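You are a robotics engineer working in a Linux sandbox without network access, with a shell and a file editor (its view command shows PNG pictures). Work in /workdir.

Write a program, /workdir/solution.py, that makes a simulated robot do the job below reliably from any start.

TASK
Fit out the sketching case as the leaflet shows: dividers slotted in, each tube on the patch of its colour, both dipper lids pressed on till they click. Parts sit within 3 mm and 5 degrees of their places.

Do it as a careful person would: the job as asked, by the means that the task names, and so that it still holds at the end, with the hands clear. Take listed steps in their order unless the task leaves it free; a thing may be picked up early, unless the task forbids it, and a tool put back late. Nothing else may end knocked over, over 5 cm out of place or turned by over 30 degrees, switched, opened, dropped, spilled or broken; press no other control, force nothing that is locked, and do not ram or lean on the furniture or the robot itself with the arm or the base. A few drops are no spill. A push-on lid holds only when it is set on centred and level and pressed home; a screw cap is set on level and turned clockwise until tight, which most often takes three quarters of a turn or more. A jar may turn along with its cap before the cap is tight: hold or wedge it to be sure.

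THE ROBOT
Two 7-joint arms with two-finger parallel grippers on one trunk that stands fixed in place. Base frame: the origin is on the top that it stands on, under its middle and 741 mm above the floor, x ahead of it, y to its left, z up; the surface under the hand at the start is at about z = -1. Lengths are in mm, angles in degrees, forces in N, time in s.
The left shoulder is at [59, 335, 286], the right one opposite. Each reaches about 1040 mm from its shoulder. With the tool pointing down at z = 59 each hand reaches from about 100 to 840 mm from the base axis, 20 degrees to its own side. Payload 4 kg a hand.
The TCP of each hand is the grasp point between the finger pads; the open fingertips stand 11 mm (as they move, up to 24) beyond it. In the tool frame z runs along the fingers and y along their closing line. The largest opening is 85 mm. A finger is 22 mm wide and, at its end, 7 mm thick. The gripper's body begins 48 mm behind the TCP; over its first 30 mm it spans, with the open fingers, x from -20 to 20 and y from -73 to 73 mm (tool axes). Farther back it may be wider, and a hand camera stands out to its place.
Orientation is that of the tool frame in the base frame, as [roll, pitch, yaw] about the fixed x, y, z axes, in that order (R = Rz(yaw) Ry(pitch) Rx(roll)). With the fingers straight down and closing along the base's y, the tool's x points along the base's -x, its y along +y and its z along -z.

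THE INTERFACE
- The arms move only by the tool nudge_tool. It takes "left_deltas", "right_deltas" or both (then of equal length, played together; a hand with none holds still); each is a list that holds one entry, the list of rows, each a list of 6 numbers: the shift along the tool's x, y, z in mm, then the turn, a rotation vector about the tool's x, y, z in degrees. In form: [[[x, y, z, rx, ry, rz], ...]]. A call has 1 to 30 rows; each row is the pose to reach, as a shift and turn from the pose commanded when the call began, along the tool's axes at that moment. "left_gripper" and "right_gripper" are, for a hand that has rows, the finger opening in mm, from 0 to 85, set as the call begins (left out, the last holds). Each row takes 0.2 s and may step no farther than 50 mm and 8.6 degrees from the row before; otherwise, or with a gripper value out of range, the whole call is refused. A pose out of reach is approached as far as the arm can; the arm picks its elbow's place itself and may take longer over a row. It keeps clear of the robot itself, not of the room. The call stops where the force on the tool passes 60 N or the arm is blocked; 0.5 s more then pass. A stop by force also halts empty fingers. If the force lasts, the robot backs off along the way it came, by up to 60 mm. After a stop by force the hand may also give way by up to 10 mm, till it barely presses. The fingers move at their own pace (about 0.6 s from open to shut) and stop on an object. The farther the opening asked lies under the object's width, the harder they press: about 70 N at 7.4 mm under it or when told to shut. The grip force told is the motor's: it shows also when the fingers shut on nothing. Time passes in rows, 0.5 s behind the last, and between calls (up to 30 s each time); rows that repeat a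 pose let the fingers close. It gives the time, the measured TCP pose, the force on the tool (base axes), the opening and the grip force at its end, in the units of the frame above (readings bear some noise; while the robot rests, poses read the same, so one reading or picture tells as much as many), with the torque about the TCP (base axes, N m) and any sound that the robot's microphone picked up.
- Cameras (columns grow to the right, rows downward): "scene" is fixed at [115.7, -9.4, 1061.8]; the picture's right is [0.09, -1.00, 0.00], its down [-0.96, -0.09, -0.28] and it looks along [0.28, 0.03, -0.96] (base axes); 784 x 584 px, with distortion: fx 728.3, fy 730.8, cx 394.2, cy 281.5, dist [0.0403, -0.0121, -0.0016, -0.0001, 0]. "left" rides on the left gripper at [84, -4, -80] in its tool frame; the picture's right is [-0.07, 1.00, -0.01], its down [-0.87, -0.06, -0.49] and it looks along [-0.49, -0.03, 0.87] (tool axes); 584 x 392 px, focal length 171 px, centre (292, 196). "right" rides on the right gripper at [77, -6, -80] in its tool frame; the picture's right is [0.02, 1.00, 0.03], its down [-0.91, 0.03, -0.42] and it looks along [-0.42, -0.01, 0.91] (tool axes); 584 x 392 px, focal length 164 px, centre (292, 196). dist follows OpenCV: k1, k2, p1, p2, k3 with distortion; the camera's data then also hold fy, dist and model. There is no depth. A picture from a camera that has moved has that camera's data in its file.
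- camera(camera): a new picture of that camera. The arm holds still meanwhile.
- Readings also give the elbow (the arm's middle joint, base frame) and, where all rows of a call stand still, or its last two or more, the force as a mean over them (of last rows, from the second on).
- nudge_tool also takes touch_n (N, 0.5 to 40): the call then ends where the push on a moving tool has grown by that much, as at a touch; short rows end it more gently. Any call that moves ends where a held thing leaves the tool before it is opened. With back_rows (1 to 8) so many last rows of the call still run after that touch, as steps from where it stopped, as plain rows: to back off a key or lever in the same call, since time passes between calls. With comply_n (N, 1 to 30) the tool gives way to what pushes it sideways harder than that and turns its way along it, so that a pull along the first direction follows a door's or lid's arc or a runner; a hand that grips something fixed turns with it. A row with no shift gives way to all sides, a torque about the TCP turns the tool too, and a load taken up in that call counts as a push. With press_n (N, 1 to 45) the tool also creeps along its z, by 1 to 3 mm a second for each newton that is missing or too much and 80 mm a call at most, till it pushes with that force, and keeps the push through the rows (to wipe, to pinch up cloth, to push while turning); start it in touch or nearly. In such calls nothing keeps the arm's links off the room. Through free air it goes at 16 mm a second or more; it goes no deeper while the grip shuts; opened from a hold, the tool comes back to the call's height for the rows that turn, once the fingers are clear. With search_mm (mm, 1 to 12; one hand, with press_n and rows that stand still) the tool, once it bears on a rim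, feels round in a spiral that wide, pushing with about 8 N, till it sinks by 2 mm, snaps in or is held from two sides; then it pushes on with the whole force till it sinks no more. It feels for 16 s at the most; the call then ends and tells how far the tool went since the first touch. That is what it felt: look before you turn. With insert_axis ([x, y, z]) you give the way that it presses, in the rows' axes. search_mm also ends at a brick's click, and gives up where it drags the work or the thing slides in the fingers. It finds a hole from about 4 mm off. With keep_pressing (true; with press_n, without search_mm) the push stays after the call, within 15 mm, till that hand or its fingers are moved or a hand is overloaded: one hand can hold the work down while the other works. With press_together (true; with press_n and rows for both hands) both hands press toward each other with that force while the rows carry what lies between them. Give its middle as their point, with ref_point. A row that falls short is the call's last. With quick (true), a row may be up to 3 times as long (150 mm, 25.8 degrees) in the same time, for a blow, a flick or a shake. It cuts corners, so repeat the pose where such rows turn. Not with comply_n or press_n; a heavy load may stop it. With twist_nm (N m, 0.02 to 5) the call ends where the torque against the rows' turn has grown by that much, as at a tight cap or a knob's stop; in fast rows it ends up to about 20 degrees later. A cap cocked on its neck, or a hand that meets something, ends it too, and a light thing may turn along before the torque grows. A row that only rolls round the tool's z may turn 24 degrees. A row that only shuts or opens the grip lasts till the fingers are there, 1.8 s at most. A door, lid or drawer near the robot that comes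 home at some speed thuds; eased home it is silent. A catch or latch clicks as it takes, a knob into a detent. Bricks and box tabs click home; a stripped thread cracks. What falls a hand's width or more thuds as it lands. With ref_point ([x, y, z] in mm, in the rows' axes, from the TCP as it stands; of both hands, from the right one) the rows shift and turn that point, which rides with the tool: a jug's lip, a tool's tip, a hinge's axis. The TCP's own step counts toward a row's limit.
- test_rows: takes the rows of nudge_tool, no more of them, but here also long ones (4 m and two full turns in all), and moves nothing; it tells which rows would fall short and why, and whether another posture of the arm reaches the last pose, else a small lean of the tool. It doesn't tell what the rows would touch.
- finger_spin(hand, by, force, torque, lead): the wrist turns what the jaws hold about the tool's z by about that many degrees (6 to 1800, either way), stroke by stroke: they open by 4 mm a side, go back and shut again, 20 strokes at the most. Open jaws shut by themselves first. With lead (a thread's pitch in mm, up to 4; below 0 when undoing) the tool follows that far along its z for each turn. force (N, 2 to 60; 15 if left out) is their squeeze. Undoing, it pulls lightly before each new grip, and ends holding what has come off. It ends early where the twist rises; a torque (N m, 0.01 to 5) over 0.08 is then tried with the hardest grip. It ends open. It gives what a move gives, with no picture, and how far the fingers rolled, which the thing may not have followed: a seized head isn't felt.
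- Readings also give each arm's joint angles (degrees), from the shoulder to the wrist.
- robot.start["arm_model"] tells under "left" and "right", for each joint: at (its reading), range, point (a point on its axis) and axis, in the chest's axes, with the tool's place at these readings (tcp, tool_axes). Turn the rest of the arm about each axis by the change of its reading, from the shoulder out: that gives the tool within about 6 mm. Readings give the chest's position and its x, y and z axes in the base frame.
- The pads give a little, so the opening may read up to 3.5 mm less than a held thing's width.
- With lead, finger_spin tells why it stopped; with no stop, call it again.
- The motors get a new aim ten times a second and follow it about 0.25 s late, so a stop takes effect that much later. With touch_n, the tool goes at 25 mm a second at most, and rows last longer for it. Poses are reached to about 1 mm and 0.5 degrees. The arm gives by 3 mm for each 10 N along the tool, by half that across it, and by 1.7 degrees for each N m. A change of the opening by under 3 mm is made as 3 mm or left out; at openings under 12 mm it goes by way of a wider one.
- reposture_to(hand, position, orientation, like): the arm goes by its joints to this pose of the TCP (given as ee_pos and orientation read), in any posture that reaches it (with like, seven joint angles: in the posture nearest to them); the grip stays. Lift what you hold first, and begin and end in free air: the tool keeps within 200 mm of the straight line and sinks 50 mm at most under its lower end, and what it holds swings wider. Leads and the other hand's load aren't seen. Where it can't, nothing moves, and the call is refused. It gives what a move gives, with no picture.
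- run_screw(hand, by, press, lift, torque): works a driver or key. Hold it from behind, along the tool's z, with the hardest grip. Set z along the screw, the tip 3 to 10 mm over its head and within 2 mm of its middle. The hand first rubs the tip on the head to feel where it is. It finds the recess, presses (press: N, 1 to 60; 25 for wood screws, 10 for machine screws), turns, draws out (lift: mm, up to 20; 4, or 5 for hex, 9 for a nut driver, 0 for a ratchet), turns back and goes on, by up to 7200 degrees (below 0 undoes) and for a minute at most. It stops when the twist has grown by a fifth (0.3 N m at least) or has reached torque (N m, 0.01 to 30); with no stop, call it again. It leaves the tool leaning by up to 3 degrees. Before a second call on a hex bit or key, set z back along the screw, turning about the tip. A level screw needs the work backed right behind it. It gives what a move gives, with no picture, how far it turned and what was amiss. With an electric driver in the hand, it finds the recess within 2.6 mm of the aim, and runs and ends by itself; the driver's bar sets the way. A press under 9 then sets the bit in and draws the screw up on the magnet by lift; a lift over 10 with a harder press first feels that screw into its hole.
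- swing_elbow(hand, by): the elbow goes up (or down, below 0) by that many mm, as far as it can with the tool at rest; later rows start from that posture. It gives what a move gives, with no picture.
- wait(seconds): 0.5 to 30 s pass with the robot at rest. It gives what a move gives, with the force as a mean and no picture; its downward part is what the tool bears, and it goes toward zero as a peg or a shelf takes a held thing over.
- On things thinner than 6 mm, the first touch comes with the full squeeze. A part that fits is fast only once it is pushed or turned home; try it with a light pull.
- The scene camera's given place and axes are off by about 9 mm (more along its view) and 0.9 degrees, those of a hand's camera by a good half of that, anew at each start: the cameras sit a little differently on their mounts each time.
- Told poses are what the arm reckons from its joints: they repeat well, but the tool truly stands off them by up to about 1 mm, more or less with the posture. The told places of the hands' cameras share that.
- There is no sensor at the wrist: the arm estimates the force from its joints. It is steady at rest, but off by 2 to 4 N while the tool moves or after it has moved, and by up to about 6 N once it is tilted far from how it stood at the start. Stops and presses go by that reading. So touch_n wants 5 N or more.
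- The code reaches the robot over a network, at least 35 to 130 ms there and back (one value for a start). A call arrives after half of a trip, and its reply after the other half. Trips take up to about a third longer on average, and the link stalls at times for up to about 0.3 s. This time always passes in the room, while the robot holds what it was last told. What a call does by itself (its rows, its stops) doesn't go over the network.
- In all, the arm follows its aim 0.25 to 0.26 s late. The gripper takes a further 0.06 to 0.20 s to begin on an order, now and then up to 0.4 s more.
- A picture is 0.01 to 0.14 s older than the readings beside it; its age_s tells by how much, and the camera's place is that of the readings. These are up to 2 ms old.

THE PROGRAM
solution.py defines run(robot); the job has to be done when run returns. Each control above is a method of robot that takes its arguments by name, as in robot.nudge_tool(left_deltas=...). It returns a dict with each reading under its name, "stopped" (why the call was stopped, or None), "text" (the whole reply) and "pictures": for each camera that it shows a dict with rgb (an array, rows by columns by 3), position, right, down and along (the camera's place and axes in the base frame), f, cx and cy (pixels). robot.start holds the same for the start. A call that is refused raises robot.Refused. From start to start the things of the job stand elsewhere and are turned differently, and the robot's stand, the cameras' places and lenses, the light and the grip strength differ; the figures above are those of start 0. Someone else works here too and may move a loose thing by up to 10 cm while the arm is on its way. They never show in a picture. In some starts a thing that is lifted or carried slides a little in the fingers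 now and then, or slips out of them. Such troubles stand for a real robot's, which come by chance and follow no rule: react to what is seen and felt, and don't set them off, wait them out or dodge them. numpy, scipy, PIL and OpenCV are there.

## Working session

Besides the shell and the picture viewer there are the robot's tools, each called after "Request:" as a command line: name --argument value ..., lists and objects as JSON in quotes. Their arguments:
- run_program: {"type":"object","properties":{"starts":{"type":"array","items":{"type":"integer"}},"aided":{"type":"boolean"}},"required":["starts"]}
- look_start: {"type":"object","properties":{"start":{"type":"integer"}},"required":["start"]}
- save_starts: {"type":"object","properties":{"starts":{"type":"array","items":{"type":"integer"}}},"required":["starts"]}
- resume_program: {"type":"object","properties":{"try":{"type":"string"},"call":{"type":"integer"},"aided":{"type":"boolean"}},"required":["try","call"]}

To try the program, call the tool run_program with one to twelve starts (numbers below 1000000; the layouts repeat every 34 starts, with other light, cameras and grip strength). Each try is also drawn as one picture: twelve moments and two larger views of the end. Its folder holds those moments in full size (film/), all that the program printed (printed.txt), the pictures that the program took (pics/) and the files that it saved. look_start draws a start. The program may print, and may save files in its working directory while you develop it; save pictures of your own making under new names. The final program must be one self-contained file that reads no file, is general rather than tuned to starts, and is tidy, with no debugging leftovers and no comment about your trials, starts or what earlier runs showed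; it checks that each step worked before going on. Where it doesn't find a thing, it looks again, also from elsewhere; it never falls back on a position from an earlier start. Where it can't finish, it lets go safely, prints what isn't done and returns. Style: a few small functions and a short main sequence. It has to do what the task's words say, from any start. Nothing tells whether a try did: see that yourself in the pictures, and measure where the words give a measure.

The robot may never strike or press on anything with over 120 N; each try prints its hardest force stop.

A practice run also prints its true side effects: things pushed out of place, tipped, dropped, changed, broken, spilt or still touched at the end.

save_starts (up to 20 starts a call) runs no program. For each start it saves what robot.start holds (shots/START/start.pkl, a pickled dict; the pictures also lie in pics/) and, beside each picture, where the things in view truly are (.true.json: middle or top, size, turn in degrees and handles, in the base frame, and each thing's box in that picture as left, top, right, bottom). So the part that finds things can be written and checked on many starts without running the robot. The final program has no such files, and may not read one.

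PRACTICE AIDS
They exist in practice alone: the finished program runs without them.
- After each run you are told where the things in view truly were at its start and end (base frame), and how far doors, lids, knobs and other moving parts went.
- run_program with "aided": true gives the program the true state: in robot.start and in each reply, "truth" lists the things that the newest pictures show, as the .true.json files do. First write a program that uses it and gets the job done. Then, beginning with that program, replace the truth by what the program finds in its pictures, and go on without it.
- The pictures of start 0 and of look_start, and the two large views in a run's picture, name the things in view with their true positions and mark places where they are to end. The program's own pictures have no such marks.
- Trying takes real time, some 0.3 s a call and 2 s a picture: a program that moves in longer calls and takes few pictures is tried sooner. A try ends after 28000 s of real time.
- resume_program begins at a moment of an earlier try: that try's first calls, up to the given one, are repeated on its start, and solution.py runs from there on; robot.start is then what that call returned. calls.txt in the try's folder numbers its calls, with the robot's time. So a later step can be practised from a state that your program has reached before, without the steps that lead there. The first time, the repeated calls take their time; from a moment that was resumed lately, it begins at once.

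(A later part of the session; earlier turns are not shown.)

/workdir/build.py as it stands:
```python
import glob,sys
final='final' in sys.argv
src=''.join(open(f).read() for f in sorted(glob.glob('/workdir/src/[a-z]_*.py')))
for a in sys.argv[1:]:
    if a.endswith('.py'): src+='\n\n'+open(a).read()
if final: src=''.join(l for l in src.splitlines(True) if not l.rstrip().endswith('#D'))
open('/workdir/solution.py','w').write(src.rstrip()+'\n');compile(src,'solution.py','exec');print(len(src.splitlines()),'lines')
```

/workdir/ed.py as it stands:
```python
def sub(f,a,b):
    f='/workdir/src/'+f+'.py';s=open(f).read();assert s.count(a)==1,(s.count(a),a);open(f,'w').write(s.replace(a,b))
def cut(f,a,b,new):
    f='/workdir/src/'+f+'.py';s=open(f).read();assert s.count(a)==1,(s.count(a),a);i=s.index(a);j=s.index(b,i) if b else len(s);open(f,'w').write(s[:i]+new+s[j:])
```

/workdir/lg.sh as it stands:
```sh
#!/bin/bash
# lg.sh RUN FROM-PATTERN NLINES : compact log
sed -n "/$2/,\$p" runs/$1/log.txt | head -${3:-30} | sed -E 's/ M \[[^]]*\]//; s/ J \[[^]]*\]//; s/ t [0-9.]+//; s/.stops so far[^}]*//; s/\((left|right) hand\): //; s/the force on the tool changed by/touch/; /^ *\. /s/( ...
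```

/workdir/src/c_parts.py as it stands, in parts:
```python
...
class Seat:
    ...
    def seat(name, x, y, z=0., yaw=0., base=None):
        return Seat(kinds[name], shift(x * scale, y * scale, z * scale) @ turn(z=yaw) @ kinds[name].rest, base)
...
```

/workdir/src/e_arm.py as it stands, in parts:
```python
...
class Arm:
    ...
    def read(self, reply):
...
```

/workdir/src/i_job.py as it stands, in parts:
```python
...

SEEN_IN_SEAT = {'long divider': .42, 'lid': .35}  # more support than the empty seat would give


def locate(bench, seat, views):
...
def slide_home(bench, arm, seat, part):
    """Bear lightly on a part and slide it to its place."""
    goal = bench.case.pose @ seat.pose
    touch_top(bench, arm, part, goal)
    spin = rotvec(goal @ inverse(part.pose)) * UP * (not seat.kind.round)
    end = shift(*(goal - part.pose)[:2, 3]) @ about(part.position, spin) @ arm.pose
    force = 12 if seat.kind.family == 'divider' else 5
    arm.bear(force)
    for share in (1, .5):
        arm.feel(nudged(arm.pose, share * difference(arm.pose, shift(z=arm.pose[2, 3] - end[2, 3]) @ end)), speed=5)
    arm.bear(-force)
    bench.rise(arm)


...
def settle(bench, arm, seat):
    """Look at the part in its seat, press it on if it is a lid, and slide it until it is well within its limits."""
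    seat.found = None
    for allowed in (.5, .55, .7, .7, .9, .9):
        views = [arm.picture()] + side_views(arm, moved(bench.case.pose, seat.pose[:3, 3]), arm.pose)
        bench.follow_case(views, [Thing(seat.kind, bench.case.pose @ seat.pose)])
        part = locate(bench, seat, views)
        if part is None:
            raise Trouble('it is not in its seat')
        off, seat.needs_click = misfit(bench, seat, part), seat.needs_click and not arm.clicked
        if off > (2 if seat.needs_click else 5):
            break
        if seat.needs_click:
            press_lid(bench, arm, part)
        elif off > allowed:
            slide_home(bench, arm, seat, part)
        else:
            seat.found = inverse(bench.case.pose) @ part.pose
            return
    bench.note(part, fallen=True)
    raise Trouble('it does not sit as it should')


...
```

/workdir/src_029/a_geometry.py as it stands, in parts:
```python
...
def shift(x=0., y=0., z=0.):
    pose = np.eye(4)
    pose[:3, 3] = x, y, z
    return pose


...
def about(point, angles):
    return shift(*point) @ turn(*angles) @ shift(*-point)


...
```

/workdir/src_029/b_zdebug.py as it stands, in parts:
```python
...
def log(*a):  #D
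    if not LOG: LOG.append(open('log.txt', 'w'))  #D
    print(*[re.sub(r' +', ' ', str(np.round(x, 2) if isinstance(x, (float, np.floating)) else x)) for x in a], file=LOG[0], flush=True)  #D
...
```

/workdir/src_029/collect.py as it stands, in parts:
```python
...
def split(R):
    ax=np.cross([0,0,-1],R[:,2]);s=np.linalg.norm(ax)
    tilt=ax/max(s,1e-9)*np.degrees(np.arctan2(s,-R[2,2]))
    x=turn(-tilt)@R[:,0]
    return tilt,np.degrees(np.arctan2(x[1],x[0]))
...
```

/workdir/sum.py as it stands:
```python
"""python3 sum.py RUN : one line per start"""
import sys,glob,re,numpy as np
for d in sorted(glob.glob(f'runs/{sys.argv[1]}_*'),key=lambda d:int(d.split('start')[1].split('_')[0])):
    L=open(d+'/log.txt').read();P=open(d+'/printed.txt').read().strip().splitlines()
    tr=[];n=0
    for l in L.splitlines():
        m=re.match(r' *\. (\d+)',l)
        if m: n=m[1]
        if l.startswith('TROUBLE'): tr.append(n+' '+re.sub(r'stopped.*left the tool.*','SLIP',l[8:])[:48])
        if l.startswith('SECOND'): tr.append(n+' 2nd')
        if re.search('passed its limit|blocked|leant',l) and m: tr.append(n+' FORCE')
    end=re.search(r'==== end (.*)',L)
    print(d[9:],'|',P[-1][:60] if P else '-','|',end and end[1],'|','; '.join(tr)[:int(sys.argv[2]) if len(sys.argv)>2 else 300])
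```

```bash
cd /workdir && cat > t71.py <<'E'
import glob,re,sys,numpy as np,collections
np.set_printoptions(suppress=True,precision=2,linewidth=200)
P=collections.defaultdict(list)
for f in sorted(sum((glob.glob(f'runs/{g}/log.txt') for g in sys.argv[1:]),[])):
    s=open(f).read().split('==== review')[0]
    for blk in s.split('===='):
        v=[(k.split()[-1],np.array(m.split(),float)) for k,m in re.findall(r'SEAT ([a-z ]+) \[(.*?)\]',blk)]
        for a,b in zip(v,v[1:]):
            if a[0]==b[0]: P[a[0]].append(np.r_[a[1],b[1]])
for k,p in P.items():
    p=np.array(p);out=[]
    for i in (0,1,5):
        x,y=p[:,i],p[:,6+i];g=1-(x@y)/(x@x+1e-9);out.append('gain %.2f res %.2f/%.2f rms %.1f'%(g,np.mean(y-(1-g)*x),np.std(y-(1-g)*x),np.sqrt(np.mean(x*x))))
    print(k,len(p),*out,sep=' | ')
E
python3 t71.py '02[89]*' '03*'
```

```text
tube | 353 | gain 0.71 res -0.34/0.73 rms 1.1 | gain 1.10 res -0.13/1.33 rms 1.7 | gain 0.99 res -0.04/1.50 rms 1.8
lid | 84 | gain 0.47 res 0.15/0.75 rms 1.0 | gain 0.51 res 0.15/0.85 rms 1.2 | gain 1.00 res 0.00/0.00 rms 0.0
sponge | 10 | gain 0.33 res -0.04/0.30 rms 1.6 | gain 0.52 res -0.04/0.46 rms 1.8 | gain 1.00 res 0.00/0.00 rms 0.0
dipper | 3 | gain 0.95 res 0.29/0.47 rms 1.7 | gain 0.99 res 0.63/0.49 rms 2.7 | gain 1.00 res 0.00/0.00 rms 0.0
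brush | 8 | gain 0.21 res -0.15/0.36 rms 2.5 | gain 0.63 res 0.02/0.19 rms 0.2 | gain 0.11 res -0.00/0.17 rms 0.3
divider | 3 | gain 1.42 res -0.59/0.15 rms 1.9 | gain 0.85 res 0.16/0.04 rms 0.4 | gain 0.52 res 0.02/0.09 rms 0.2
tape | 2 | gain 1.50 res -0.12/0.12 rms 0.8 | gain 1.22 res -0.22/0.02 rms 1.4 | gain 1.00 res 0.00/0.00 rms 0.0
```

```bash
cd /workdir && python3 t71.py '029*' '03*' | head -1; grep -h "SEAT brush" runs/029*/log.txt runs/030*/log.txt | awk '{gsub(/[\[\]]/," "); if ($3>1.5||$3<-1.5) print}' | cut -c1-70 | head -20; ./lg.sh 029_start77 "SEAT brush" 24 150
```

```text
tube | 74 | gain 0.79 res -0.39/0.66 rms 1.6 | gain 1.26 res -0.34/1.65 rms 2.7 | gain 1.09 res 0.06/1.63 rms 2.6
SEAT brush   1.51 -0.29 3. -0.02 -0.12 -0.48  support 0.39  0.37 0.39 
SEAT brush  -1.99 0.33 14.47 -0. 6.1 -0.01  support 0.44  0.41 0.44 
SEAT brush   2.71 0.45 12.7 0. 10.93 0.13  support 0.46  0.44 0.46 
SEAT brush   3.04 0.3 11.32 0. 9.24 0.11  support 0.47  0.46 0.47 
SEAT brush   2.5 -0.69 3.02 0.02 -0.01 -0.43  support 0.43  0.43 0.43 
SEAT brush   4.27 -0.79 14.15 0. 12.12 1.04  support 0.42  0.39 0.42 
SEAT brush  -2.39 0.31 0.02 -0. 0.91 -0.   support 0.53  0.55 0.53 
SEAT brush  -1.56 -0.27 -0.42 0.02 1.03 -0.34  support 0.54  0.53 0.54
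SEAT brush   1.62 -0.09 11.67 0. 10.11 0.5   support 0.51  0.47 0.51 
SEAT brush  -1.55 0.34 0.28 -0. 0.52 0.44  support 0.5  0.51 0.5  
SEAT brush  -3.43 0.34 1.02 0. 0.56 0.55  support 0.4  0.4 0.4 
SEAT brush  -2.61 0.14 1.16 -0. 0.96 0.39  support 0.4  0.39 0.4  
SEAT brush  -2.49 0.19 0.84 0.02 0.83 0.28  support 0.41  0.41 0.41 
SEAT brush  -2.34 0.2 0.54 -0. 0.85 0.45  support 0.41  0.41 0.41 
SEAT brush  -2.05 0.18 0.32 -0. 0.89 0.42  support 0.41  0.42 0.41 
SEAT brush  -2.33 -0.28 0.38 -0. 1.24 0.35  support 0.39  0.39 0.39 
SEAT brush [-0.92 -0.77 0.26 -0.02 1.17 0.18] support 0.39 [0.39 0.39]
trueseat brush [-2.39 -1.06 0.42] yaw -0.91 tilt 1
==== brush call 820 cpu 262.28 MB 328
 . 821 l [ 0.5 315.1 340.1] az -0.0 [0. 0.1] F [ 0.2 0.7 -0.4] w 13.7 0.0  
 . 822 picture
 . 823 picture
plan left 16.72 24.88 tilt 10.07
 . 824 l [ 0.5 315.0 339.9] az -0.0 [0. 0.1] F [ 0.2 0.6 -0.5] w 24.8 0.2  
 . 825 l [-102.2 333.1 91.2] az -89.7 [-0.2 0.1] F [-0.7 0.8 0.7] w 24.8 0.2  
 . 826 picture
 . 827 l [-219.7 333.7 105.9] az -90.0 [-1.1 9.9 ] F [-0.2 2. 0.3] w 24.8 0.0  
 . 828 picture
 . 829 l [-153.6 293.7 81.1] az -89.7 [-1.1 10.2 ] F [-0.5 0. 1.9] w 24.8 0.0  
 . 830 picture
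seen brush [-166.9 293.8 7.2] yaw 89.9 tilt [-1.1 -0. ] support 0.45 moved [ 1.25 -0.07 -0.29 20. -0.01 -0.22] [0.25 0.45] last 0.41 3
 . 831 l [-148.3 295.3 80.0] az -90.1 [-1.3 14.7] F [-0.5 1.7 1.3] w 24.8 0.0  
 . 832 l [-152.3 295.6 60.8] az -90.1 [-1.0 15.2 ] F [0.1 0. 1.7] w 24.8 0.0  
 . 833 l [-161.5 294.0 26.1] az -90.1 [-1.1 15.1 ] F [-0.3 0.7 1.8] w 24.8 0.1  
 . 834 l [-161.9 294. 26.0] az -90.1 [-0.6 14.9 ] F [0.4 0.4 1.5] w 9.2 59.3  
gripped brush 0.32 59.3
 . 835 l [-161.3 293.6 40.7] az -90.1 [-0.6 14.9 ] F [-0.3 0.7 0.9] w 9.2 59.9  
 . 836 l [-162.8 294.4 105.5] az -90.1 [-0.6 14.9 ] F [-0.1 0.8 2. ] w 9.2 60.2  
 . 837 picture
hold [-0.07 0.6 0.09 -0. -0.23 0.11] 0.57 slid [-0.55 0.62 -0.25 0. -1.67 -0.02] 0.58 w 0.32 60.2
```

```bash
cd /workdir && python3 - <<'E'
from ed import *
sub('i_job', """  # more support than the empty seat would give
""", """  # more support than the empty seat would give
SLIDE_SHARES = {'tube': (1.1, .78), 'sponge': 1.6}  # of the way to go: a tube rolls on sideways, a sponge springs back
""")
sub('i_job', """    end = shift(*(goal - part.pose)[:2, 3]) @ about(part.position, spin) @ arm.pose
""", """    way = (goal - part.pose)[:2, 3] @ goal[:2, :2] * SLIDE_SHARES.get(seat.kind.family, 1)
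    end = shift(*goal[:2, :2] @ way) @ about(part.position, spin) @ arm.pose
""")
sub('i_job', "(.5, .55, .7, .7, .9, .9)", "(.5, .55, .65, .7, .75, .8)")
E
python3 build.py && python3 -c "import solution"
```

```text
1954 lines
```

Request:
run_program --starts '[72,94,38,209,276,121,134,105,123,112,116,108]' --aided true

```text
start 72: the program ran to its end; ended at 1328 s after 773 calls; force stops 0; side effects: none; picture: runs/033_start72/film.png
truly, at the start (base frame, mm): long divider middle [534.0, 226.0, 25.0], turned 4.0 degrees; long divider middle [531.0, 261.0, 25.0], turned -176.0 degrees; short divider middle [528.0, 301.0, 25.0], turned -176.0 degrees; short divider middle [525.0, 339.0, 25.0], turned -176.0 degrees; short divider middle [522.0, 378.0, 25.0], turned -176.0 degrees; short divider middle [520.0, 417.0, 25.0], turned 4.0 degrees; yellow gouache tube middle [667.0, -252.0, 18.0], turned -26.0 degrees; red gouache tube middle [519.0, -274.0, 18.0], turned 135.0 degrees; blue gouache tube middle [315.0, -19.0, 7.0], turned -1.0 degrees; green gouache tube middle [600.0, -267.0, 18.0], turned -49.0 degrees; white gouache tube middle [454.0, -287.0, 18.0], turned 143.0 degrees; water dipper middle [511.0, -188.0, 22.0], turned -112.0 degrees; travel brush middle [377.0, 335.0, 20.0], turned 94.0 degrees; water dipper middle [669.0, -103.0, 22.0], turned -156.0 degrees; travel brush middle [329.0, 325.0, 20.0], turned 94.0 degrees; round sponge middle [572.0, -138.0, 19.0]
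truly, at the end (base frame, mm): long divider middle [519.0, 54.0, 23.0], turned 94.0 degrees; long divider middle [467.0, 50.0, 23.0], turned -86.0 degrees; short divider middle [549.0, -22.0, 23.0], turned 5.0 degrees; short divider middle [545.0, 30.0, 23.0], turned 4.0 degrees; short divider middle [542.0, 81.0, 23.0], turned 4.0 degrees; short divider middle [537.0, 133.0, 23.0], turned 5.0 degrees; yellow gouache tube middle [566.0, 160.0, 24.0], turned -84.0 degrees; red gouache tube middle [569.0, 111.0, 24.0], turned -85.0 degrees; blue gouache tube middle [572.0, 60.0, 24.0], turned -87.0 degrees; green gouache tube middle [577.0, 5.0, 24.0], turned -85.0 degrees; white gouache tube middle [580.0, -46.0, 24.0], turned -86.0 degrees; water dipper middle [489.0, 104.0, 27.0], turned -98.0 degrees; travel brush middle [448.0, 48.0, 31.0], turned -86.0 degrees; water dipper middle [485.0, 156.0, 27.0], turned -155.0 degrees; travel brush middle [427.0, 46.0, 31.0], turned -86.0 degrees; round sponge middle [492.0, 52.0, 25.0]
The case is fitted out.

start 94: the program ran to its end; ended at 1570 s after 901 calls; force stops 0; side effects: none; picture: runs/033_start94/film.png
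truly, at the start (base frame, mm): long divider middle [538.0, 211.0, 25.0], turned 3.0 degrees; long divider middle [536.0, 248.0, 25.0], turned -177.0 degrees; short divider middle [535.0, 288.0, 25.0], turned -177.0 degrees; short divider middle [533.0, 328.0, 25.0], turned -177.0 degrees; short divider middle [531.0, 367.0, 25.0], turned -177.0 degrees; short divider middle [545.0, 407.0, 25.0], turned -177.0 degrees; yellow gouache tube middle [512.0, -227.0, 18.0], turned -27.0 degrees; red gouache tube middle [572.0, -304.0, 18.0], turned -44.0 degrees; blue gouache tube middle [309.0, -304.0, 7.0], turned -179.0 degrees; green gouache tube middle [427.0, -316.0, 18.0], turned 120.0 degrees; white gouache tube middle [654.0, -270.0, 18.0], turned 1.0 degrees; water dipper middle [695.0, -282.0, 22.0], turned -69.0 degrees; travel brush middle [381.0, 328.0, 20.0], turned 93.0 degrees; water dipper middle [673.0, 16.0, 22.0], turned -156.0 degrees; travel brush middle [331.0, 326.0, 20.0], turned 93.0 degrees; round sponge middle [420.0, -231.0, 19.0]
truly, at the end (base frame, mm): long divider middle [518.0, 36.0, 23.0], turned 93.0 degrees; long divider middle [464.0, 33.0, 23.0], turned -88.0 degrees; short divider middle [546.0, -42.0, 23.0], turned 3.0 degrees; short divider middle [544.0, 11.0, 23.0], turned 3.0 degrees; short divider middle [541.0, 63.0, 23.0], turned 3.0 degrees; short divider middle [539.0, 116.0, 23.0], turned 3.0 degrees; yellow gouache tube middle [567.0, 145.0, 24.0], turned -87.0 degrees; red gouache tube middle [569.0, 92.0, 24.0], turned -86.0 degrees; blue gouache tube middle [572.0, 37.0, 24.0], turned -88.0 degrees; green gouache tube middle [574.0, -15.0, 24.0], turned -86.0 degrees; white gouache tube middle [576.0, -68.0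, 24.0], turned -86.0 degrees; water dipper middle [489.0, 88.0, 28.0], turned -54.0 degrees; travel brush middle [444.0, 32.0, 31.0], turned -87.0 degrees; water dipper middle [486.0, 141.0, 28.0], turned 153.0 degrees; travel brush middle [423.0, 31.0, 31.0], turned -87.0 degrees; round sponge middle [490.0, 36.0, 25.0]
The case is fitted out.

start 38: the program ran to its end; ended at 1180 s after 772 calls; force stops 0; side effects: none; picture: runs/033_start38/film.png
truly, at the start (base frame, mm): long divider middle [534.0, 226.0, 25.0], turned 4.0 degrees; long divider middle [531.0, 261.0, 25.0], turned -176.0 degrees; short divider middle [528.0, 301.0, 25.0], turned -176.0 degrees; short divider middle [525.0, 339.0, 25.0], turned -176.0 degrees; short divider middle [522.0, 378.0, 25.0], turned -176.0 degrees; short divider middle [520.0, 417.0, 25.0], turned 4.0 degrees; yellow gouache tube middle [667.0, -252.0, 18.0], turned -26.0 degrees; red gouache tube middle [519.0, -274.0, 18.0], turned 135.0 degrees; blue gouache tube middle [316.0, -19.0, 7.0], turned 0.0 degrees; green gouache tube middle [600.0, -267.0, 18.0], turned -49.0 degrees; white gouache tube middle [454.0, -287.0, 18.0], turned 143.0 degrees; water dipper middle [511.0, -188.0, 22.0], turned -112.0 degrees; travel brush middle [377.0, 335.0, 20.0], turned 94.0 degrees; water dipper middle [669.0, -103.0, 22.0], turned -156.0 degrees; travel brush middle [329.0, 325.0, 20.0], turned 94.0 degrees; round sponge middle [572.0, -138.0, 19.0]
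truly, at the end (base frame, mm): long divider middle [520.0, 54.0, 23.0], turned 94.0 degrees; long divider middle [466.0, 51.0, 23.0], turned -86.0 degrees; short divider middle [549.0, -21.0, 23.0], turned 4.0 degrees; short divider middle [545.0, 31.0, 23.0], turned 4.0 degrees; short divider middle [541.0, 82.0, 23.0], turned 4.0 degrees; short divider middle [538.0, 134.0, 23.0], turned 4.0 degrees; yellow gouache tube middle [566.0, 160.0, 24.0], turned -85.0 degrees; red gouache tube middle [569.0, 111.0, 24.0], turned -84.0 degrees; blue gouache tube middle [572.0, 58.0, 24.0], turned -87.0 degrees; green gouache tube middle [576.0, 7.0, 24.0], turned -86.0 degrees; white gouache tube middle [580.0, -46.0, 24.0], turned -85.0 degrees; water dipper middle [490.0, 103.0, 27.0], turned -68.0 degrees; travel brush middle [448.0, 48.0, 31.0], turned -86.0 degrees; water dipper middle [485.0, 155.0, 27.0], turned -154.0 degrees; travel brush middle [427.0, 47.0, 31.0], turned -86.0 degrees; round sponge middle [493.0, 53.0, 25.0]
The case is fitted out.

start 209: the program ran to its end; ended at 1195 s after 762 calls; force stops 0; side effects: none; picture: runs/033_start209/film.png
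truly, at the start (base frame, mm): long divider middle [439.0, 235.0, 23.0], turned -174.0 degrees; long divider middle [435.0, 272.0, 23.0], turned -174.0 degrees; short divider middle [431.0, 314.0, 23.0], turned -174.0 degrees; short divider middle [427.0, 354.0, 23.0], turned 6.0 degrees; short divider middle [423.0, 395.0, 23.0], turned 6.0 degrees; short divider middle [419.0, 435.0, 23.0], turned -174.0 degrees; yellow gouache tube middle [525.0, -273.0, 16.0], turned 44.0 degrees; red gouache tube middle [643.0, -209.0, 11.0], turned 161.0 degrees; blue gouache tube middle [386.0, -296.0, 16.0], turned -1.0 degrees; green gouache tube middle [311.0, -300.0, 16.0], turned 163.0 degrees; white gouache tube middle [456.0, -274.0, 16.0], turned 179.0 degrees; water dipper middle [292.0, -195.0, 20.0], turned 75.0 degrees; travel brush middle [271.0, 346.0, 18.0], turned 96.0 degrees; water dipper middle [606.0, -299.0, 20.0], turned -6.0 degrees; travel brush middle [220.0, 341.0, 18.0], turned 96.0 degrees; round sponge middle [542.0, -125.0, 17.0]
truly, at the end (base frame, mm): long divider middle [427.0, 55.0, 21.0], turned -84.0 degrees; long divider middle [371.0, 49.0, 21.0], turned 95.0 degrees; short divider middle [460.0, -25.0, 21.0], turned 6.0 degrees; short divider middle [454.0, 30.0, 21.0], turned 6.0 degrees; short divider middle [450.0, 84.0, 21.0], turned 5.0 degrees; short divider middle [444.0, 138.0, 21.0], turned 6.0 degrees; yellow gouache tube middle [473.0, 169.0, 22.0], turned -84.0 degrees; red gouache tube middle [478.0, 113.0, 22.0], turned -85.0 degrees; blue gouache tube middle [483.0, 61.0, 22.0], turned -86.0 degrees; green gouache tube middle [488.0, 5.0, 22.0], turned -84.0 degrees; white gouache tube middle [491.0, -48.0, 22.0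], turned -83.0 degrees; water dipper middle [389.0, 159.0, 26.0], turned 108.0 degrees; travel brush middle [352.0, 47.0, 30.0], turned -84.0 degrees; water dipper middle [395.0, 106.0, 26.0], turned -7.0 degrees; travel brush middle [330.0, 45.0, 30.0], turned -84.0 degrees; round sponge middle [399.0, 51.0, 23.0]
The case is fitted out.

start 276: the program ran to its end; ended at 1417 s after 929 calls; force stops 0; side effects: none; picture: runs/033_start276/film.png
truly, at the start (base frame, mm): long divider middle [534.0, 226.0, 25.0], turned 4.0 degrees; long divider middle [531.0, 261.0, 25.0], turned -176.0 degrees; short divider middle [528.0, 301.0, 25.0], turned -176.0 degrees; short divider middle [525.0, 339.0, 25.0], turned -176.0 degrees; short divider middle [522.0, 378.0, 25.0], turned -176.0 degrees; short divider middle [520.0, 417.0, 25.0], turned 4.0 degrees; yellow gouache tube middle [667.0, -252.0, 18.0], turned -26.0 degrees; red gouache tube middle [519.0, -274.0, 18.0], turned 135.0 degrees; blue gouache tube middle [315.0, -19.0, 8.0], turned -1.0 degrees; green gouache tube middle [600.0, -267.0, 18.0], turned -49.0 degrees; white gouache tube middle [454.0, -287.0, 18.0], turned 143.0 degrees; water dipper middle [511.0, -188.0, 22.0], turned -112.0 degrees; travel brush middle [377.0, 335.0, 20.0], turned 94.0 degrees; water dipper middle [669.0, -103.0, 22.0], turned -156.0 degrees; travel brush middle [329.0, 325.0, 20.0], turned 94.0 degrees; round sponge middle [572.0, -138.0, 19.0]
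truly, at the end (base frame, mm): long divider middle [520.0, 54.0, 23.0], turned -86.0 degrees; long divider middle [467.0, 50.0, 23.0], turned 94.0 degrees; short divider middle [550.0, -22.0, 23.0], turned 4.0 degrees; short divider middle [546.0, 30.0, 23.0], turned 4.0 degrees; short divider middle [542.0, 81.0, 23.0], turned 4.0 degrees; short divider middle [538.0, 132.0, 23.0], turned 4.0 degrees; yellow gouache tube middle [567.0, 162.0, 24.0], turned -85.0 degrees; red gouache tube middle [569.0, 108.0, 24.0], turned -87.0 degrees; blue gouache tube middle [572.0, 57.0, 24.0], turned -87.0 degrees; green gouache tube middle [577.0, 4.0, 24.0], turned -85.0 degrees; white gouache tube middle [580.0, -45.0, 24.0], turned -87.0 degrees; water dipper middle [490.0, 103.0, 27.0], turned -98.0 degrees; travel brush middle [448.0, 50.0, 31.0], turned -86.0 degrees; water dipper middle [486.0, 154.0, 27.0], turned -160.0 degrees; travel brush middle [428.0, 48.0, 31.0], turned -86.0 degrees; round sponge middle [494.0, 51.0, 25.0]
The case is fitted out.

start 121: the program ran to its end; ended at 1369 s after 787 calls; force stops 0; side effects: none; picture: runs/033_start121/film.png
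truly, at the start (base frame, mm): long divider middle [501.0, -230.0, 28.0], turned 1.0 degrees; long divider middle [502.0, -268.0, 28.0], turned 1.0 degrees; short divider middle [502.0, -309.0, 28.0], turned 1.0 degrees; short divider middle [503.0, -350.0, 28.0], turned 1.0 degrees; short divider middle [503.0, -390.0, 28.0], turned 1.0 degrees; short divider middle [504.0, -431.0, 28.0], turned 1.0 degrees; yellow gouache tube middle [586.0, 278.0, 21.0], turned 169.0 degrees; red gouache tube middle [325.0, 287.0, 9.0], turned 176.0 degrees; blue gouache tube middle [683.0, 274.0, 21.0], turned -94.0 degrees; green gouache tube middle [414.0, 165.0, 21.0], turned 98.0 degrees; white gouache tube middle [517.0, 272.0, 21.0], turned -50.0 degrees; water dipper middle [437.0, 235.0, 25.0], turned 114.0 degrees; travel brush middle [658.0, -355.0, 23.0], turned -89.0 degrees; water dipper middle [687.0, 340.0, 25.0], turned -161.0 degrees; travel brush middle [709.0, -354.0, 23.0], turned -89.0 degrees; round sponge middle [371.0, 68.0, 22.0]
truly, at the end (base frame, mm): long divider middle [528.0, -53.0, 26.0], turned 91.0 degrees; long divider middle [583.0, -51.0, 26.0], turned 91.0 degrees; short divider middle [501.0, 29.0, 26.0], turned -179.0 degrees; short divider middle [502.0, -26.0, 26.0], turned -179.0 degrees; short divider middle [503.0, -80.0, 26.0], turned -179.0 degrees; short divider middle [504.0, -134.0, 26.0], turned -179.0 degrees; yellow gouache tube middle [474.0, -162.0, 27.0], turned 91.0 degrees; red gouache tube middle [473.0, -108.0, 27.0], turned 91.0 degrees; blue gouache tube middle [472.0, -54.0, 27.0], turned 90.0 degrees; green gouache tube middle [472.0, 1.0, 27.0], turned 92.0 degrees; white gouache tube middle [471.0, 54.0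, 27.0], turned 91.0 degrees; water dipper middle [556.0, -161.0, 31.0], turned 101.0 degrees; travel brush middle [603.0, -50.0, 34.0], turned 91.0 degrees; water dipper middle [557.0, -106.0, 31.0], turned -161.0 degrees; travel brush middle [625.0, -50.0, 34.0], turned 91.0 degrees; round sponge middle [555.0, -52.0, 28.0]
The case is fitted out.

start 134: the program ran to its end; ended at 1299 s after 820 calls; force stops 0; side effects: none; picture: runs/033_start134/film.png
truly, at the start (base frame, mm): long divider middle [441.0, 175.0, 28.0], turned 179.0 degrees; long divider middle [441.0, 212.0, 28.0], turned 179.0 degrees; short divider middle [442.0, 254.0, 28.0], turned 179.0 degrees; short divider middle [443.0, 294.0, 28.0], turned 179.0 degrees; short divider middle [444.0, 334.0, 28.0], turned 179.0 degrees; short divider middle [446.0, 375.0, 28.0], turned 179.0 degrees; yellow gouache tube middle [314.0, -316.0, 21.0], turned 177.0 degrees; red gouache tube middle [634.0, -310.0, 9.0], turned -36.0 degrees; blue gouache tube middle [185.0, -159.0, 9.0], turned -179.0 degrees; green gouache tube middle [628.0, -366.0, 9.0], turned 112.0 degrees; white gouache tube middle [393.0, -329.0, 21.0], turned -175.0 degrees; water dipper middle [427.0, -197.0, 25.0], turned 150.0 degrees; travel brush middle [289.0, 305.0, 23.0], turned 89.0 degrees; water dipper middle [461.0, -276.0, 25.0], turned -80.0 degrees; travel brush middle [238.0, 306.0, 23.0], turned 89.0 degrees; round sponge middle [369.0, -248.0, 22.0]
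truly, at the end (base frame, mm): long divider middle [408.0, -1.0, 26.0], turned 89.0 degrees; long divider middle [353.0, 0.0, 26.0], turned 89.0 degrees; short divider middle [431.0, -83.0, 26.0], turned -1.0 degrees; short divider middle [433.0, -30.0, 26.0], turned -2.0 degrees; short divider middle [433.0, 26.0, 26.0], turned -1.0 degrees; short divider middle [435.0, 79.0, 26.0], turned -2.0 degrees; yellow gouache tube middle [466.0, 104.0, 27.0], turned -89.0 degrees; red gouache tube middle [466.0, 52.0, 27.0], turned -91.0 degrees; blue gouache tube middle [463.0, -3.0, 27.0], turned -90.0 degrees; green gouache tube middle [462.0, -56.0, 27.0], turned -92.0 degrees; white gouache tube middle [460.0, -110.0, 27.0], turned -90.0 degrees; water dipper middle [383.0, 108.0, 31.0], turned -164.0 degrees; travel brush middle [333.0, 1.0, 34.0], turned -91.0 degrees; water dipper middle [382.0, 53.0, 31.0], turned -36.0 degrees; travel brush middle [311.0, 0.0, 34.0], turned -91.0 degrees; round sponge middle [380.0, -2.0, 28.0]
The case is fitted out.

start 105: the program ran to its end; ended at 1413 s after 809 calls; force stops 0; side effects: none; picture: runs/033_start105/film.png
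truly, at the start (base frame, mm): long divider middle [455.0, 259.0, 26.0], turned 6.0 degrees; long divider middle [451.0, 296.0, 26.0], turned -174.0 degrees; short divider middle [447.0, 336.0, 26.0], turned 6.0 degrees; short divider middle [442.0, 376.0, 26.0], turned -174.0 degrees; short divider middle [438.0, 416.0, 26.0], turned 6.0 degrees; short divider middle [433.0, 456.0, 26.0], turned -174.0 degrees; yellow gouache tube middle [471.0, -255.0, 20.0], turned 6.0 degrees; red gouache tube middle [282.0, -254.0, 20.0], turned -77.0 degrees; blue gouache tube middle [527.0, -249.0, 20.0], turned 23.0 degrees; green gouache tube middle [629.0, -240.0, 20.0], turned -6.0 degrees; white gouache tube middle [398.0, -264.0, 20.0], turned 6.0 degrees; water dipper middle [348.0, -174.0, 23.0], turned -24.0 degrees; travel brush middle [289.0, 366.0, 21.0], turned 96.0 degrees; water dipper middle [572.0, -145.0, 23.0], turned 80.0 degrees; travel brush middle [239.0, 360.0, 21.0], turned 96.0 degrees; round sponge middle [461.0, -148.0, 21.0]
truly, at the end (base frame, mm): long divider middle [447.0, 81.0, 25.0], turned 96.0 degrees; long divider middle [393.0, 75.0, 25.0], turned 96.0 degrees; short divider middle [480.0, 4.0, 25.0], turned 6.0 degrees; short divider middle [475.0, 57.0, 25.0], turned 6.0 degrees; short divider middle [468.0, 110.0, 25.0], turned 6.0 degrees; short divider middle [462.0, 163.0, 25.0], turned 6.0 degrees; yellow gouache tube middle [490.0, 193.0, 25.0], turned -85.0 degrees; red gouache tube middle [497.0, 139.0, 25.0], turned -83.0 degrees; blue gouache tube middle [503.0, 86.0, 25.0], turned -83.0 degrees; green gouache tube middle [507.0, 34.0, 25.0], turned -85.0 degrees; white gouache tube middle [513.0, -19.0, 25.0], turned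 -85.0 degrees; water dipper middle [414.0, 131.0, 29.0], turned -23.0 degrees; travel brush middle [373.0, 72.0, 33.0], turned -84.0 degrees; water dipper middle [409.0, 185.0, 29.0], turned 141.0 degrees; travel brush middle [352.0, 69.0, 33.0], turned -84.0 degrees; round sponge middle [419.0, 78.0, 26.0]
The case is fitted out.

start 123: the program ran to its end; ended at 1782 s after 1033 calls; force stops 0; side effects: none; picture: runs/033_start123/film.png
truly, at the start (base frame, mm): long divider middle [490.0, 187.0, 24.0], turned 178.0 degrees; long divider middle [491.0, 222.0, 24.0], turned 178.0 degrees; short divider middle [492.0, 261.0, 24.0], turned 178.0 degrees; short divider middle [493.0, 299.0, 24.0], turned -2.0 degrees; short divider middle [494.0, 337.0, 24.0], turned 178.0 degrees; short divider middle [495.0, 375.0, 24.0], turned 178.0 degrees; yellow gouache tube middle [513.0, -372.0, 7.0], turned -75.0 degrees; red gouache tube middle [633.0, -319.0, 13.0], turned 68.0 degrees; blue gouache tube middle [237.0, -253.0, 13.0], turned -78.0 degrees; green gouache tube middle [632.0, -239.0, 13.0], turned -93.0 degrees; white gouache tube middle [396.0, -319.0, 18.0], turned -149.0 degrees; water dipper middle [572.0, -185.0, 21.0], turned 143.0 degrees; travel brush middle [348.0, 309.0, 19.0], turned -92.0 degrees; water dipper middle [535.0, -230.0, 21.0], turned 35.0 degrees; travel brush middle [299.0, 311.0, 19.0], turned 88.0 degrees; round sponge middle [247.0, -351.0, 14.0]
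truly, at the end (base frame, mm): long divider middle [458.0, 21.0, 22.0], turned -92.0 degrees; long divider middle [406.0, 22.0, 22.0], turned 89.0 degrees; short divider middle [480.0, -56.0, 22.0], turned -1.0 degrees; short divider middle [481.0, -5.0, 22.0], turned -2.0 degrees; short divider middle [482.0, 45.0, 22.0], turned -2.0 degrees; short divider middle [484.0, 96.0, 22.0], turned -2.0 degrees; yellow gouache tube middle [513.0, 121.0, 23.0], turned -91.0 degrees; red gouache tube middle [512.0, 69.0, 23.0], turned -91.0 degrees; blue gouache tube middle [510.0, 21.0, 23.0], turned -91.0 degrees; green gouache tube middle [510.0, -31.0, 23.0], turned -92.0 degrees; white gouache tube middle [508.0, -82.0, 23.0], turned -93.0 degrees; water dipper middle [435.0, 123.0, 26.0], turned -174.0 degrees; travel brush middle [388.0, 23.0, 30.0], turned -92.0 degrees; water dipper middle [433.0, 71.0, 26.0], turned 77.0 degrees; travel brush middle [367.0, 23.0, 30.0], turned -92.0 degrees; round sponge middle [433.0, 22.0, 24.0]
The case is fitted out.

start 112: the program ran to its end; ended at 2521 s after 1435 calls; force stops 0; side effects: none; picture: runs/033_start112/film.png
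truly, at the start (base frame, mm): long divider middle [338.0, 224.0, 23.0], turned -179.0 degrees; long divider middle [358.0, 272.0, 22.0], turned -179.0 degrees; short divider middle [352.0, 305.0, 26.0], turned 4.0 degrees; short divider middle [349.0, 344.0, 26.0], turned -176.0 degrees; short divider middle [346.0, 382.0, 26.0], turned -176.0 degrees; short divider middle [344.0, 421.0, 26.0], turned 4.0 degrees; yellow gouache tube middle [254.0, -271.0, 19.0], turned -67.0 degrees; red gouache tube middle [552.0, -314.0, 8.0], turned -8.0 degrees; blue gouache tube middle [149.0, -293.0, 8.0], turned -17.0 degrees; green gouache tube middle [366.0, -257.0, 19.0], turned -36.0 degrees; white gouache tube middle [424.0, -245.0, 19.0], turned -27.0 degrees; water dipper middle [244.0, -189.0, 22.0], turned -9.0 degrees; travel brush middle [201.0, 340.0, 20.0], turned 94.0 degrees; water dipper middle [470.0, -106.0, 22.0], turned -164.0 degrees; travel brush middle [153.0, 336.0, 20.0], turned 94.0 degrees; round sponge middle [159.0, 87.0, 20.0]
truly, at the end (base frame, mm): long divider middle [344.0, 61.0, 24.0], turned 94.0 degrees; long divider middle [291.0, 58.0, 24.0], turned 94.0 degrees; short divider middle [373.0, -14.0, 24.0], turned 4.0 degrees; short divider middle [370.0, 38.0, 24.0], turned 4.0 degrees; short divider middle [366.0, 89.0, 24.0], turned 4.0 degrees; short divider middle [363.0, 140.0, 24.0], turned 4.0 degrees; yellow gouache tube middle [390.0, 168.0, 25.0], turned -86.0 degrees; red gouache tube middle [394.0, 114.0, 25.0], turned -86.0 degrees; blue gouache tube middle [396.0, 65.0, 25.0], turned -87.0 degrees; green gouache tube middle [401.0, 14.0, 25.0], turned -82.0 degrees; white gouache tube middle [404.0, -38.0, 25.0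], turned -85.0 degrees; water dipper middle [314.0, 112.0, 28.0], turned -8.0 degrees; travel brush middle [202.0, 340.0, 20.0], turned 94.0 degrees; water dipper middle [314.0, 166.0, 28.0], turned -144.0 degrees; travel brush middle [153.0, 336.0, 20.0], turned 94.0 degrees; round sponge middle [159.0, 88.0, 20.0]
Cannot go on: given up
Not done: lid, lid, soap, tape, sponge, brush, brush

start 116: the program ran to its end; ended at 1226 s after 759 calls; force stops 0; side effects: none; picture: runs/033_start116/film.png
truly, at the start (base frame, mm): long divider middle [440.0, 143.0, 28.0], turned 174.0 degrees; long divider middle [444.0, 178.0, 28.0], turned 174.0 degrees; short divider middle [449.0, 217.0, 28.0], turned 174.0 degrees; short divider middle [453.0, 255.0, 28.0], turned 174.0 degrees; short divider middle [457.0, 292.0, 28.0], turned 174.0 degrees; short divider middle [461.0, 330.0, 28.0], turned -6.0 degrees; yellow gouache tube middle [437.0, -336.0, 22.0], turned -12.0 degrees; red gouache tube middle [519.0, -363.0, 22.0], turned 57.0 degrees; blue gouache tube middle [172.0, -391.0, 11.0], turned -127.0 degrees; green gouache tube middle [329.0, -325.0, 22.0], turned 163.0 degrees; white gouache tube middle [160.0, -193.0, 12.0], turned 8.0 degrees; water dipper middle [552.0, 20.0, 25.0], turned 153.0 degrees; travel brush middle [309.0, 278.0, 23.0], turned 84.0 degrees; water dipper middle [213.0, -303.0, 25.0], turned -178.0 degrees; travel brush middle [261.0, 283.0, 23.0], turned 84.0 degrees; round sponge middle [277.0, -333.0, 23.0]
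truly, at the end (base frame, mm): long divider middle [394.0, -19.0, 26.0], turned 84.0 degrees; long divider middle [343.0, -14.0, 26.0], turned -96.0 degrees; short divider middle [410.0, -98.0, 26.0], turned -6.0 degrees; short divider middle [415.0, -48.0, 26.0], turned -6.0 degrees; short divider middle [420.0, 3.0, 26.0], turned -7.0 degrees; short divider middle [426.0, 54.0, 26.0], turned -7.0 degrees; yellow gouache tube middle [457.0, 75.0, 27.0], turned -95.0 degrees; red gouache tube middle [452.0, 26.0, 27.0], turned -97.0 degrees; blue gouache tube middle [446.0, -24.0, 27.0], turned -96.0 degrees; green gouache tube middle [441.0, -77.0, 27.0], turned -95.0 degrees; white gouache tube middle [434.0, -128.0, 27.0], turned -98.0 degrees; water dipper middle [381.0, 85.0, 30.0], turned 124.0 degrees; travel brush middle [324.0, -12.0, 34.0], turned -96.0 degrees; water dipper middle [374.0, 33.0, 30.0], turned -177.0 degrees; travel brush middle [304.0, -9.0, 34.0], turned -96.0 degrees; round sponge middle [369.0, -16.0, 28.0]
The case is fitted out.

start 108: the program ran to its end; ended at 52 s after 17 calls; force stops 0; side effects: none; picture: runs/033_start108/film.png
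truly, at the start (base frame, mm): long divider middle [505.0, 152.0, 23.0], turned 174.0 degrees; long divider middle [509.0, 197.0, 20.0], turned 178.0 degrees; short divider middle [513.0, 231.0, 23.0], turned 174.0 degrees; short divider middle [517.0, 272.0, 23.0], turned -6.0 degrees; short divider middle [522.0, 312.0, 23.0], turned 174.0 degrees; short divider middle [526.0, 352.0, 23.0], turned -6.0 degrees; yellow gouache tube middle [574.0, -341.0, 16.0], turned 21.0 degrees; red gouache tube middle [388.0, -346.0, 16.0], turned 154.0 degrees; blue gouache tube middle [256.0, -328.0, 16.0], turned 174.0 degrees; green gouache tube middle [343.0, -319.0, 16.0], turned -26.0 degrees; white gouache tube middle [482.0, -385.0, 16.0], turned 166.0 degrees; water dipper middle [239.0, -5.0, 15.0], turned -35.0 degrees; travel brush middle [363.0, 295.0, 18.0], turned 84.0 degrees; water dipper middle [282.0, -247.0, 20.0], turned 70.0 degrees; travel brush middle [312.0, 300.0, 18.0], turned 84.0 degrees; round sponge middle [202.0, -369.0, 12.0]
truly, at the end (base frame, mm): long divider middle [505.0, 152.0, 23.0], turned 174.0 degrees; long divider middle [509.0, 197.0, 20.0], turned 178.0 degrees; short divider middle [513.0, 231.0, 23.0], turned 174.0 degrees; short divider middle [517.0, 272.0, 23.0], turned -6.0 degrees; short divider middle [522.0, 312.0, 23.0], turned 174.0 degrees; short divider middle [526.0, 352.0, 23.0], turned -6.0 degrees; yellow gouache tube middle [574.0, -341.0, 16.0], turned 21.0 degrees; red gouache tube middle [388.0, -346.0, 16.0], turned 154.0 degrees; blue gouache tube middle [256.0, -328.0, 16.0], turned 174.0 degrees; green gouache tube middle [343.0, -319.0, 16.0], turned -26.0 degrees; white gouache tube middle [482.0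, -385.0, 16.0], turned 166.0 degrees; water dipper middle [239.0, -5.0, 15.0], turned -35.0 degrees; travel brush middle [363.0, 295.0, 18.0], turned 84.0 degrees; water dipper middle [282.0, -247.0, 20.0], turned 70.0 degrees; travel brush middle [312.0, 300.0, 18.0], turned 84.0 degrees; round sponge middle [202.0, -369.0, 12.0]
Cannot go on: the arm has no free way there
Not done: long divider, long divider, short divider, short divider, short divider, short divider, white tube, green tube, blue tube, red tube, yellow tube, dipper, dipper, lid, lid, soap, tape, sponge, brush, brush
```

```bash
cd /workdir && python3 sum.py 033 420 | sed 's/The case is fitted out. | //'; cat runs/033_start108/log.txt | grep -v picture | sed 's/ F \[.*J \[/ J [/' | cut -c1-170
```

```text
start38 | call 772 cpu 183.87 MB 326 | 149 2nd
start72 | call 773 cpu 258.86 MB 329 | 
start94 | call 901 cpu 276.45 MB 329 | 237 2nd; 543 lid SLIP
start105 | call 809 cpu 287.5 MB 327 | 178 2nd; 709 2nd
start108 | Not done: long divider, long divider, short divider, short d | None | 
start112 | Not done: lid, lid, soap, tape, sponge, brush, brush | None | 85 long divider SLIP; 250 short divider SLIP; 626 lid it is not in its seat; 755 lid it does not sit as it should; 766 lid it is no longer there; 846 lid it is not in its seat; 1055 lid it does not sit as it should; 1175 lid it does not sit as it should; 1314 lid it does not sit as it should; 1434 lid it does not sit as it should
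start116 | call 759 cpu 194.46 MB 325 | 
start121 | call 787 cpu 272.74 MB 330 | 399 yellow tube it needs a better grip
start123 | call 1033 cpu 367.93 MB 328 | 169 2nd; 251 short divider SLIP; 263 short divider neither hand can take it; 281 short divider it lies otherwise than it did; 285 short divider neither hand can take it; 294 short divider neither hand can take it; 333 FORCE; 333 short divider stopped (left hand): the arm was b; 335 FORCE; 341 2nd; 503 green tube it needs a better grip; 934 2nd
start134 | call 820 cpu 243.16 MB 326 | 371 red tube it needs a better grip; 639 soap SLIP
start209 | call 762 cpu 192.68 MB 324 | 
start276 | call 929 cpu 190.59 MB 327 | 
 . None l t 0.0 [477.8 260.1 270.4] az -180.0 [-0. -0.] J [ -8 20 -24 92 8 71 163]  
 . None r t 0.0 [365.3 -90.7 335.9] az -180.0 [-0.1 -0.1] J [ 26 11 -15 89 3 80 139]  
spot 0.56 [450.5 -16. 12. ] -6.0
 . 1 l t 7.9 [ 0.98 299.64 293.5 ] az -86.4 [0.84 1.05] J [ 4 18 -4 86 2 78 84]  
 . 2 l t 12.7 [ -0.24 315.1 339.7 ] az 0.0 [-0.1 -0.1] J [15 15 15 81 -4 84 6]  
 . 3 r t 19.3 [ 0.63 -499.67 339.9 ] az 0.0 [-0.2 0.1] J [-27 10 2 87 0 83 23]  
 . 4 r t 26.1 [100.75 7.67 170.7 ] az 173.3 [0.94 9.76] J [ 28 49 -2 55 -5 83 138]  
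 . 6 r t 28.1 [ 92.82 -46.96 59.9 ] az 133.2 [18.01 17.2 ] J [ 14 52 -4 76 -23 64 124]  
 . 8 r t 31.9 [ 48.12 -30.24 161.1 ] az 98.3 [ 2.95 13.79] J [25 42 -2 72 -9 76 68]  
 . 9 r t 35.3 [ 19.07 -15.89 97.8 ] az 63.4 [-8.76 4.61] J [38 44 0 80 3 66 18]  
 . 11 r t 42.6 [-53.22 41.36 89.6 ] az -16.3 [ -7.16 -23.75] J [ 64 38 4 101 33 44 -108]  
 . 13 r t 45.3 [ 6.55 58.2 90.1 ] az -56.7 [-0.25 -0.16] J [ 43 44 1 81 0 55 -105]  
 . 15 r t 48.5 [ 0.45 -150.68 380.1 ] az -106.2 [0.03 0.1 ] J [ 25 13 3 76 -1 91 -135]  
 . 16 r t 52.0 [58.57 94.24 87.2 ] az -106.5 [-19.15 5.78] J [ 39 72 -32 27 36 104 -165]  
cal right 6 [456.8 -21.87 9.7 ] [ 0.05 -0.14 -6.24] 1.0384 [-2.65 -0.62 -1.14 0.58 0.14 0.28] [1.02 1.01 0.99]
```

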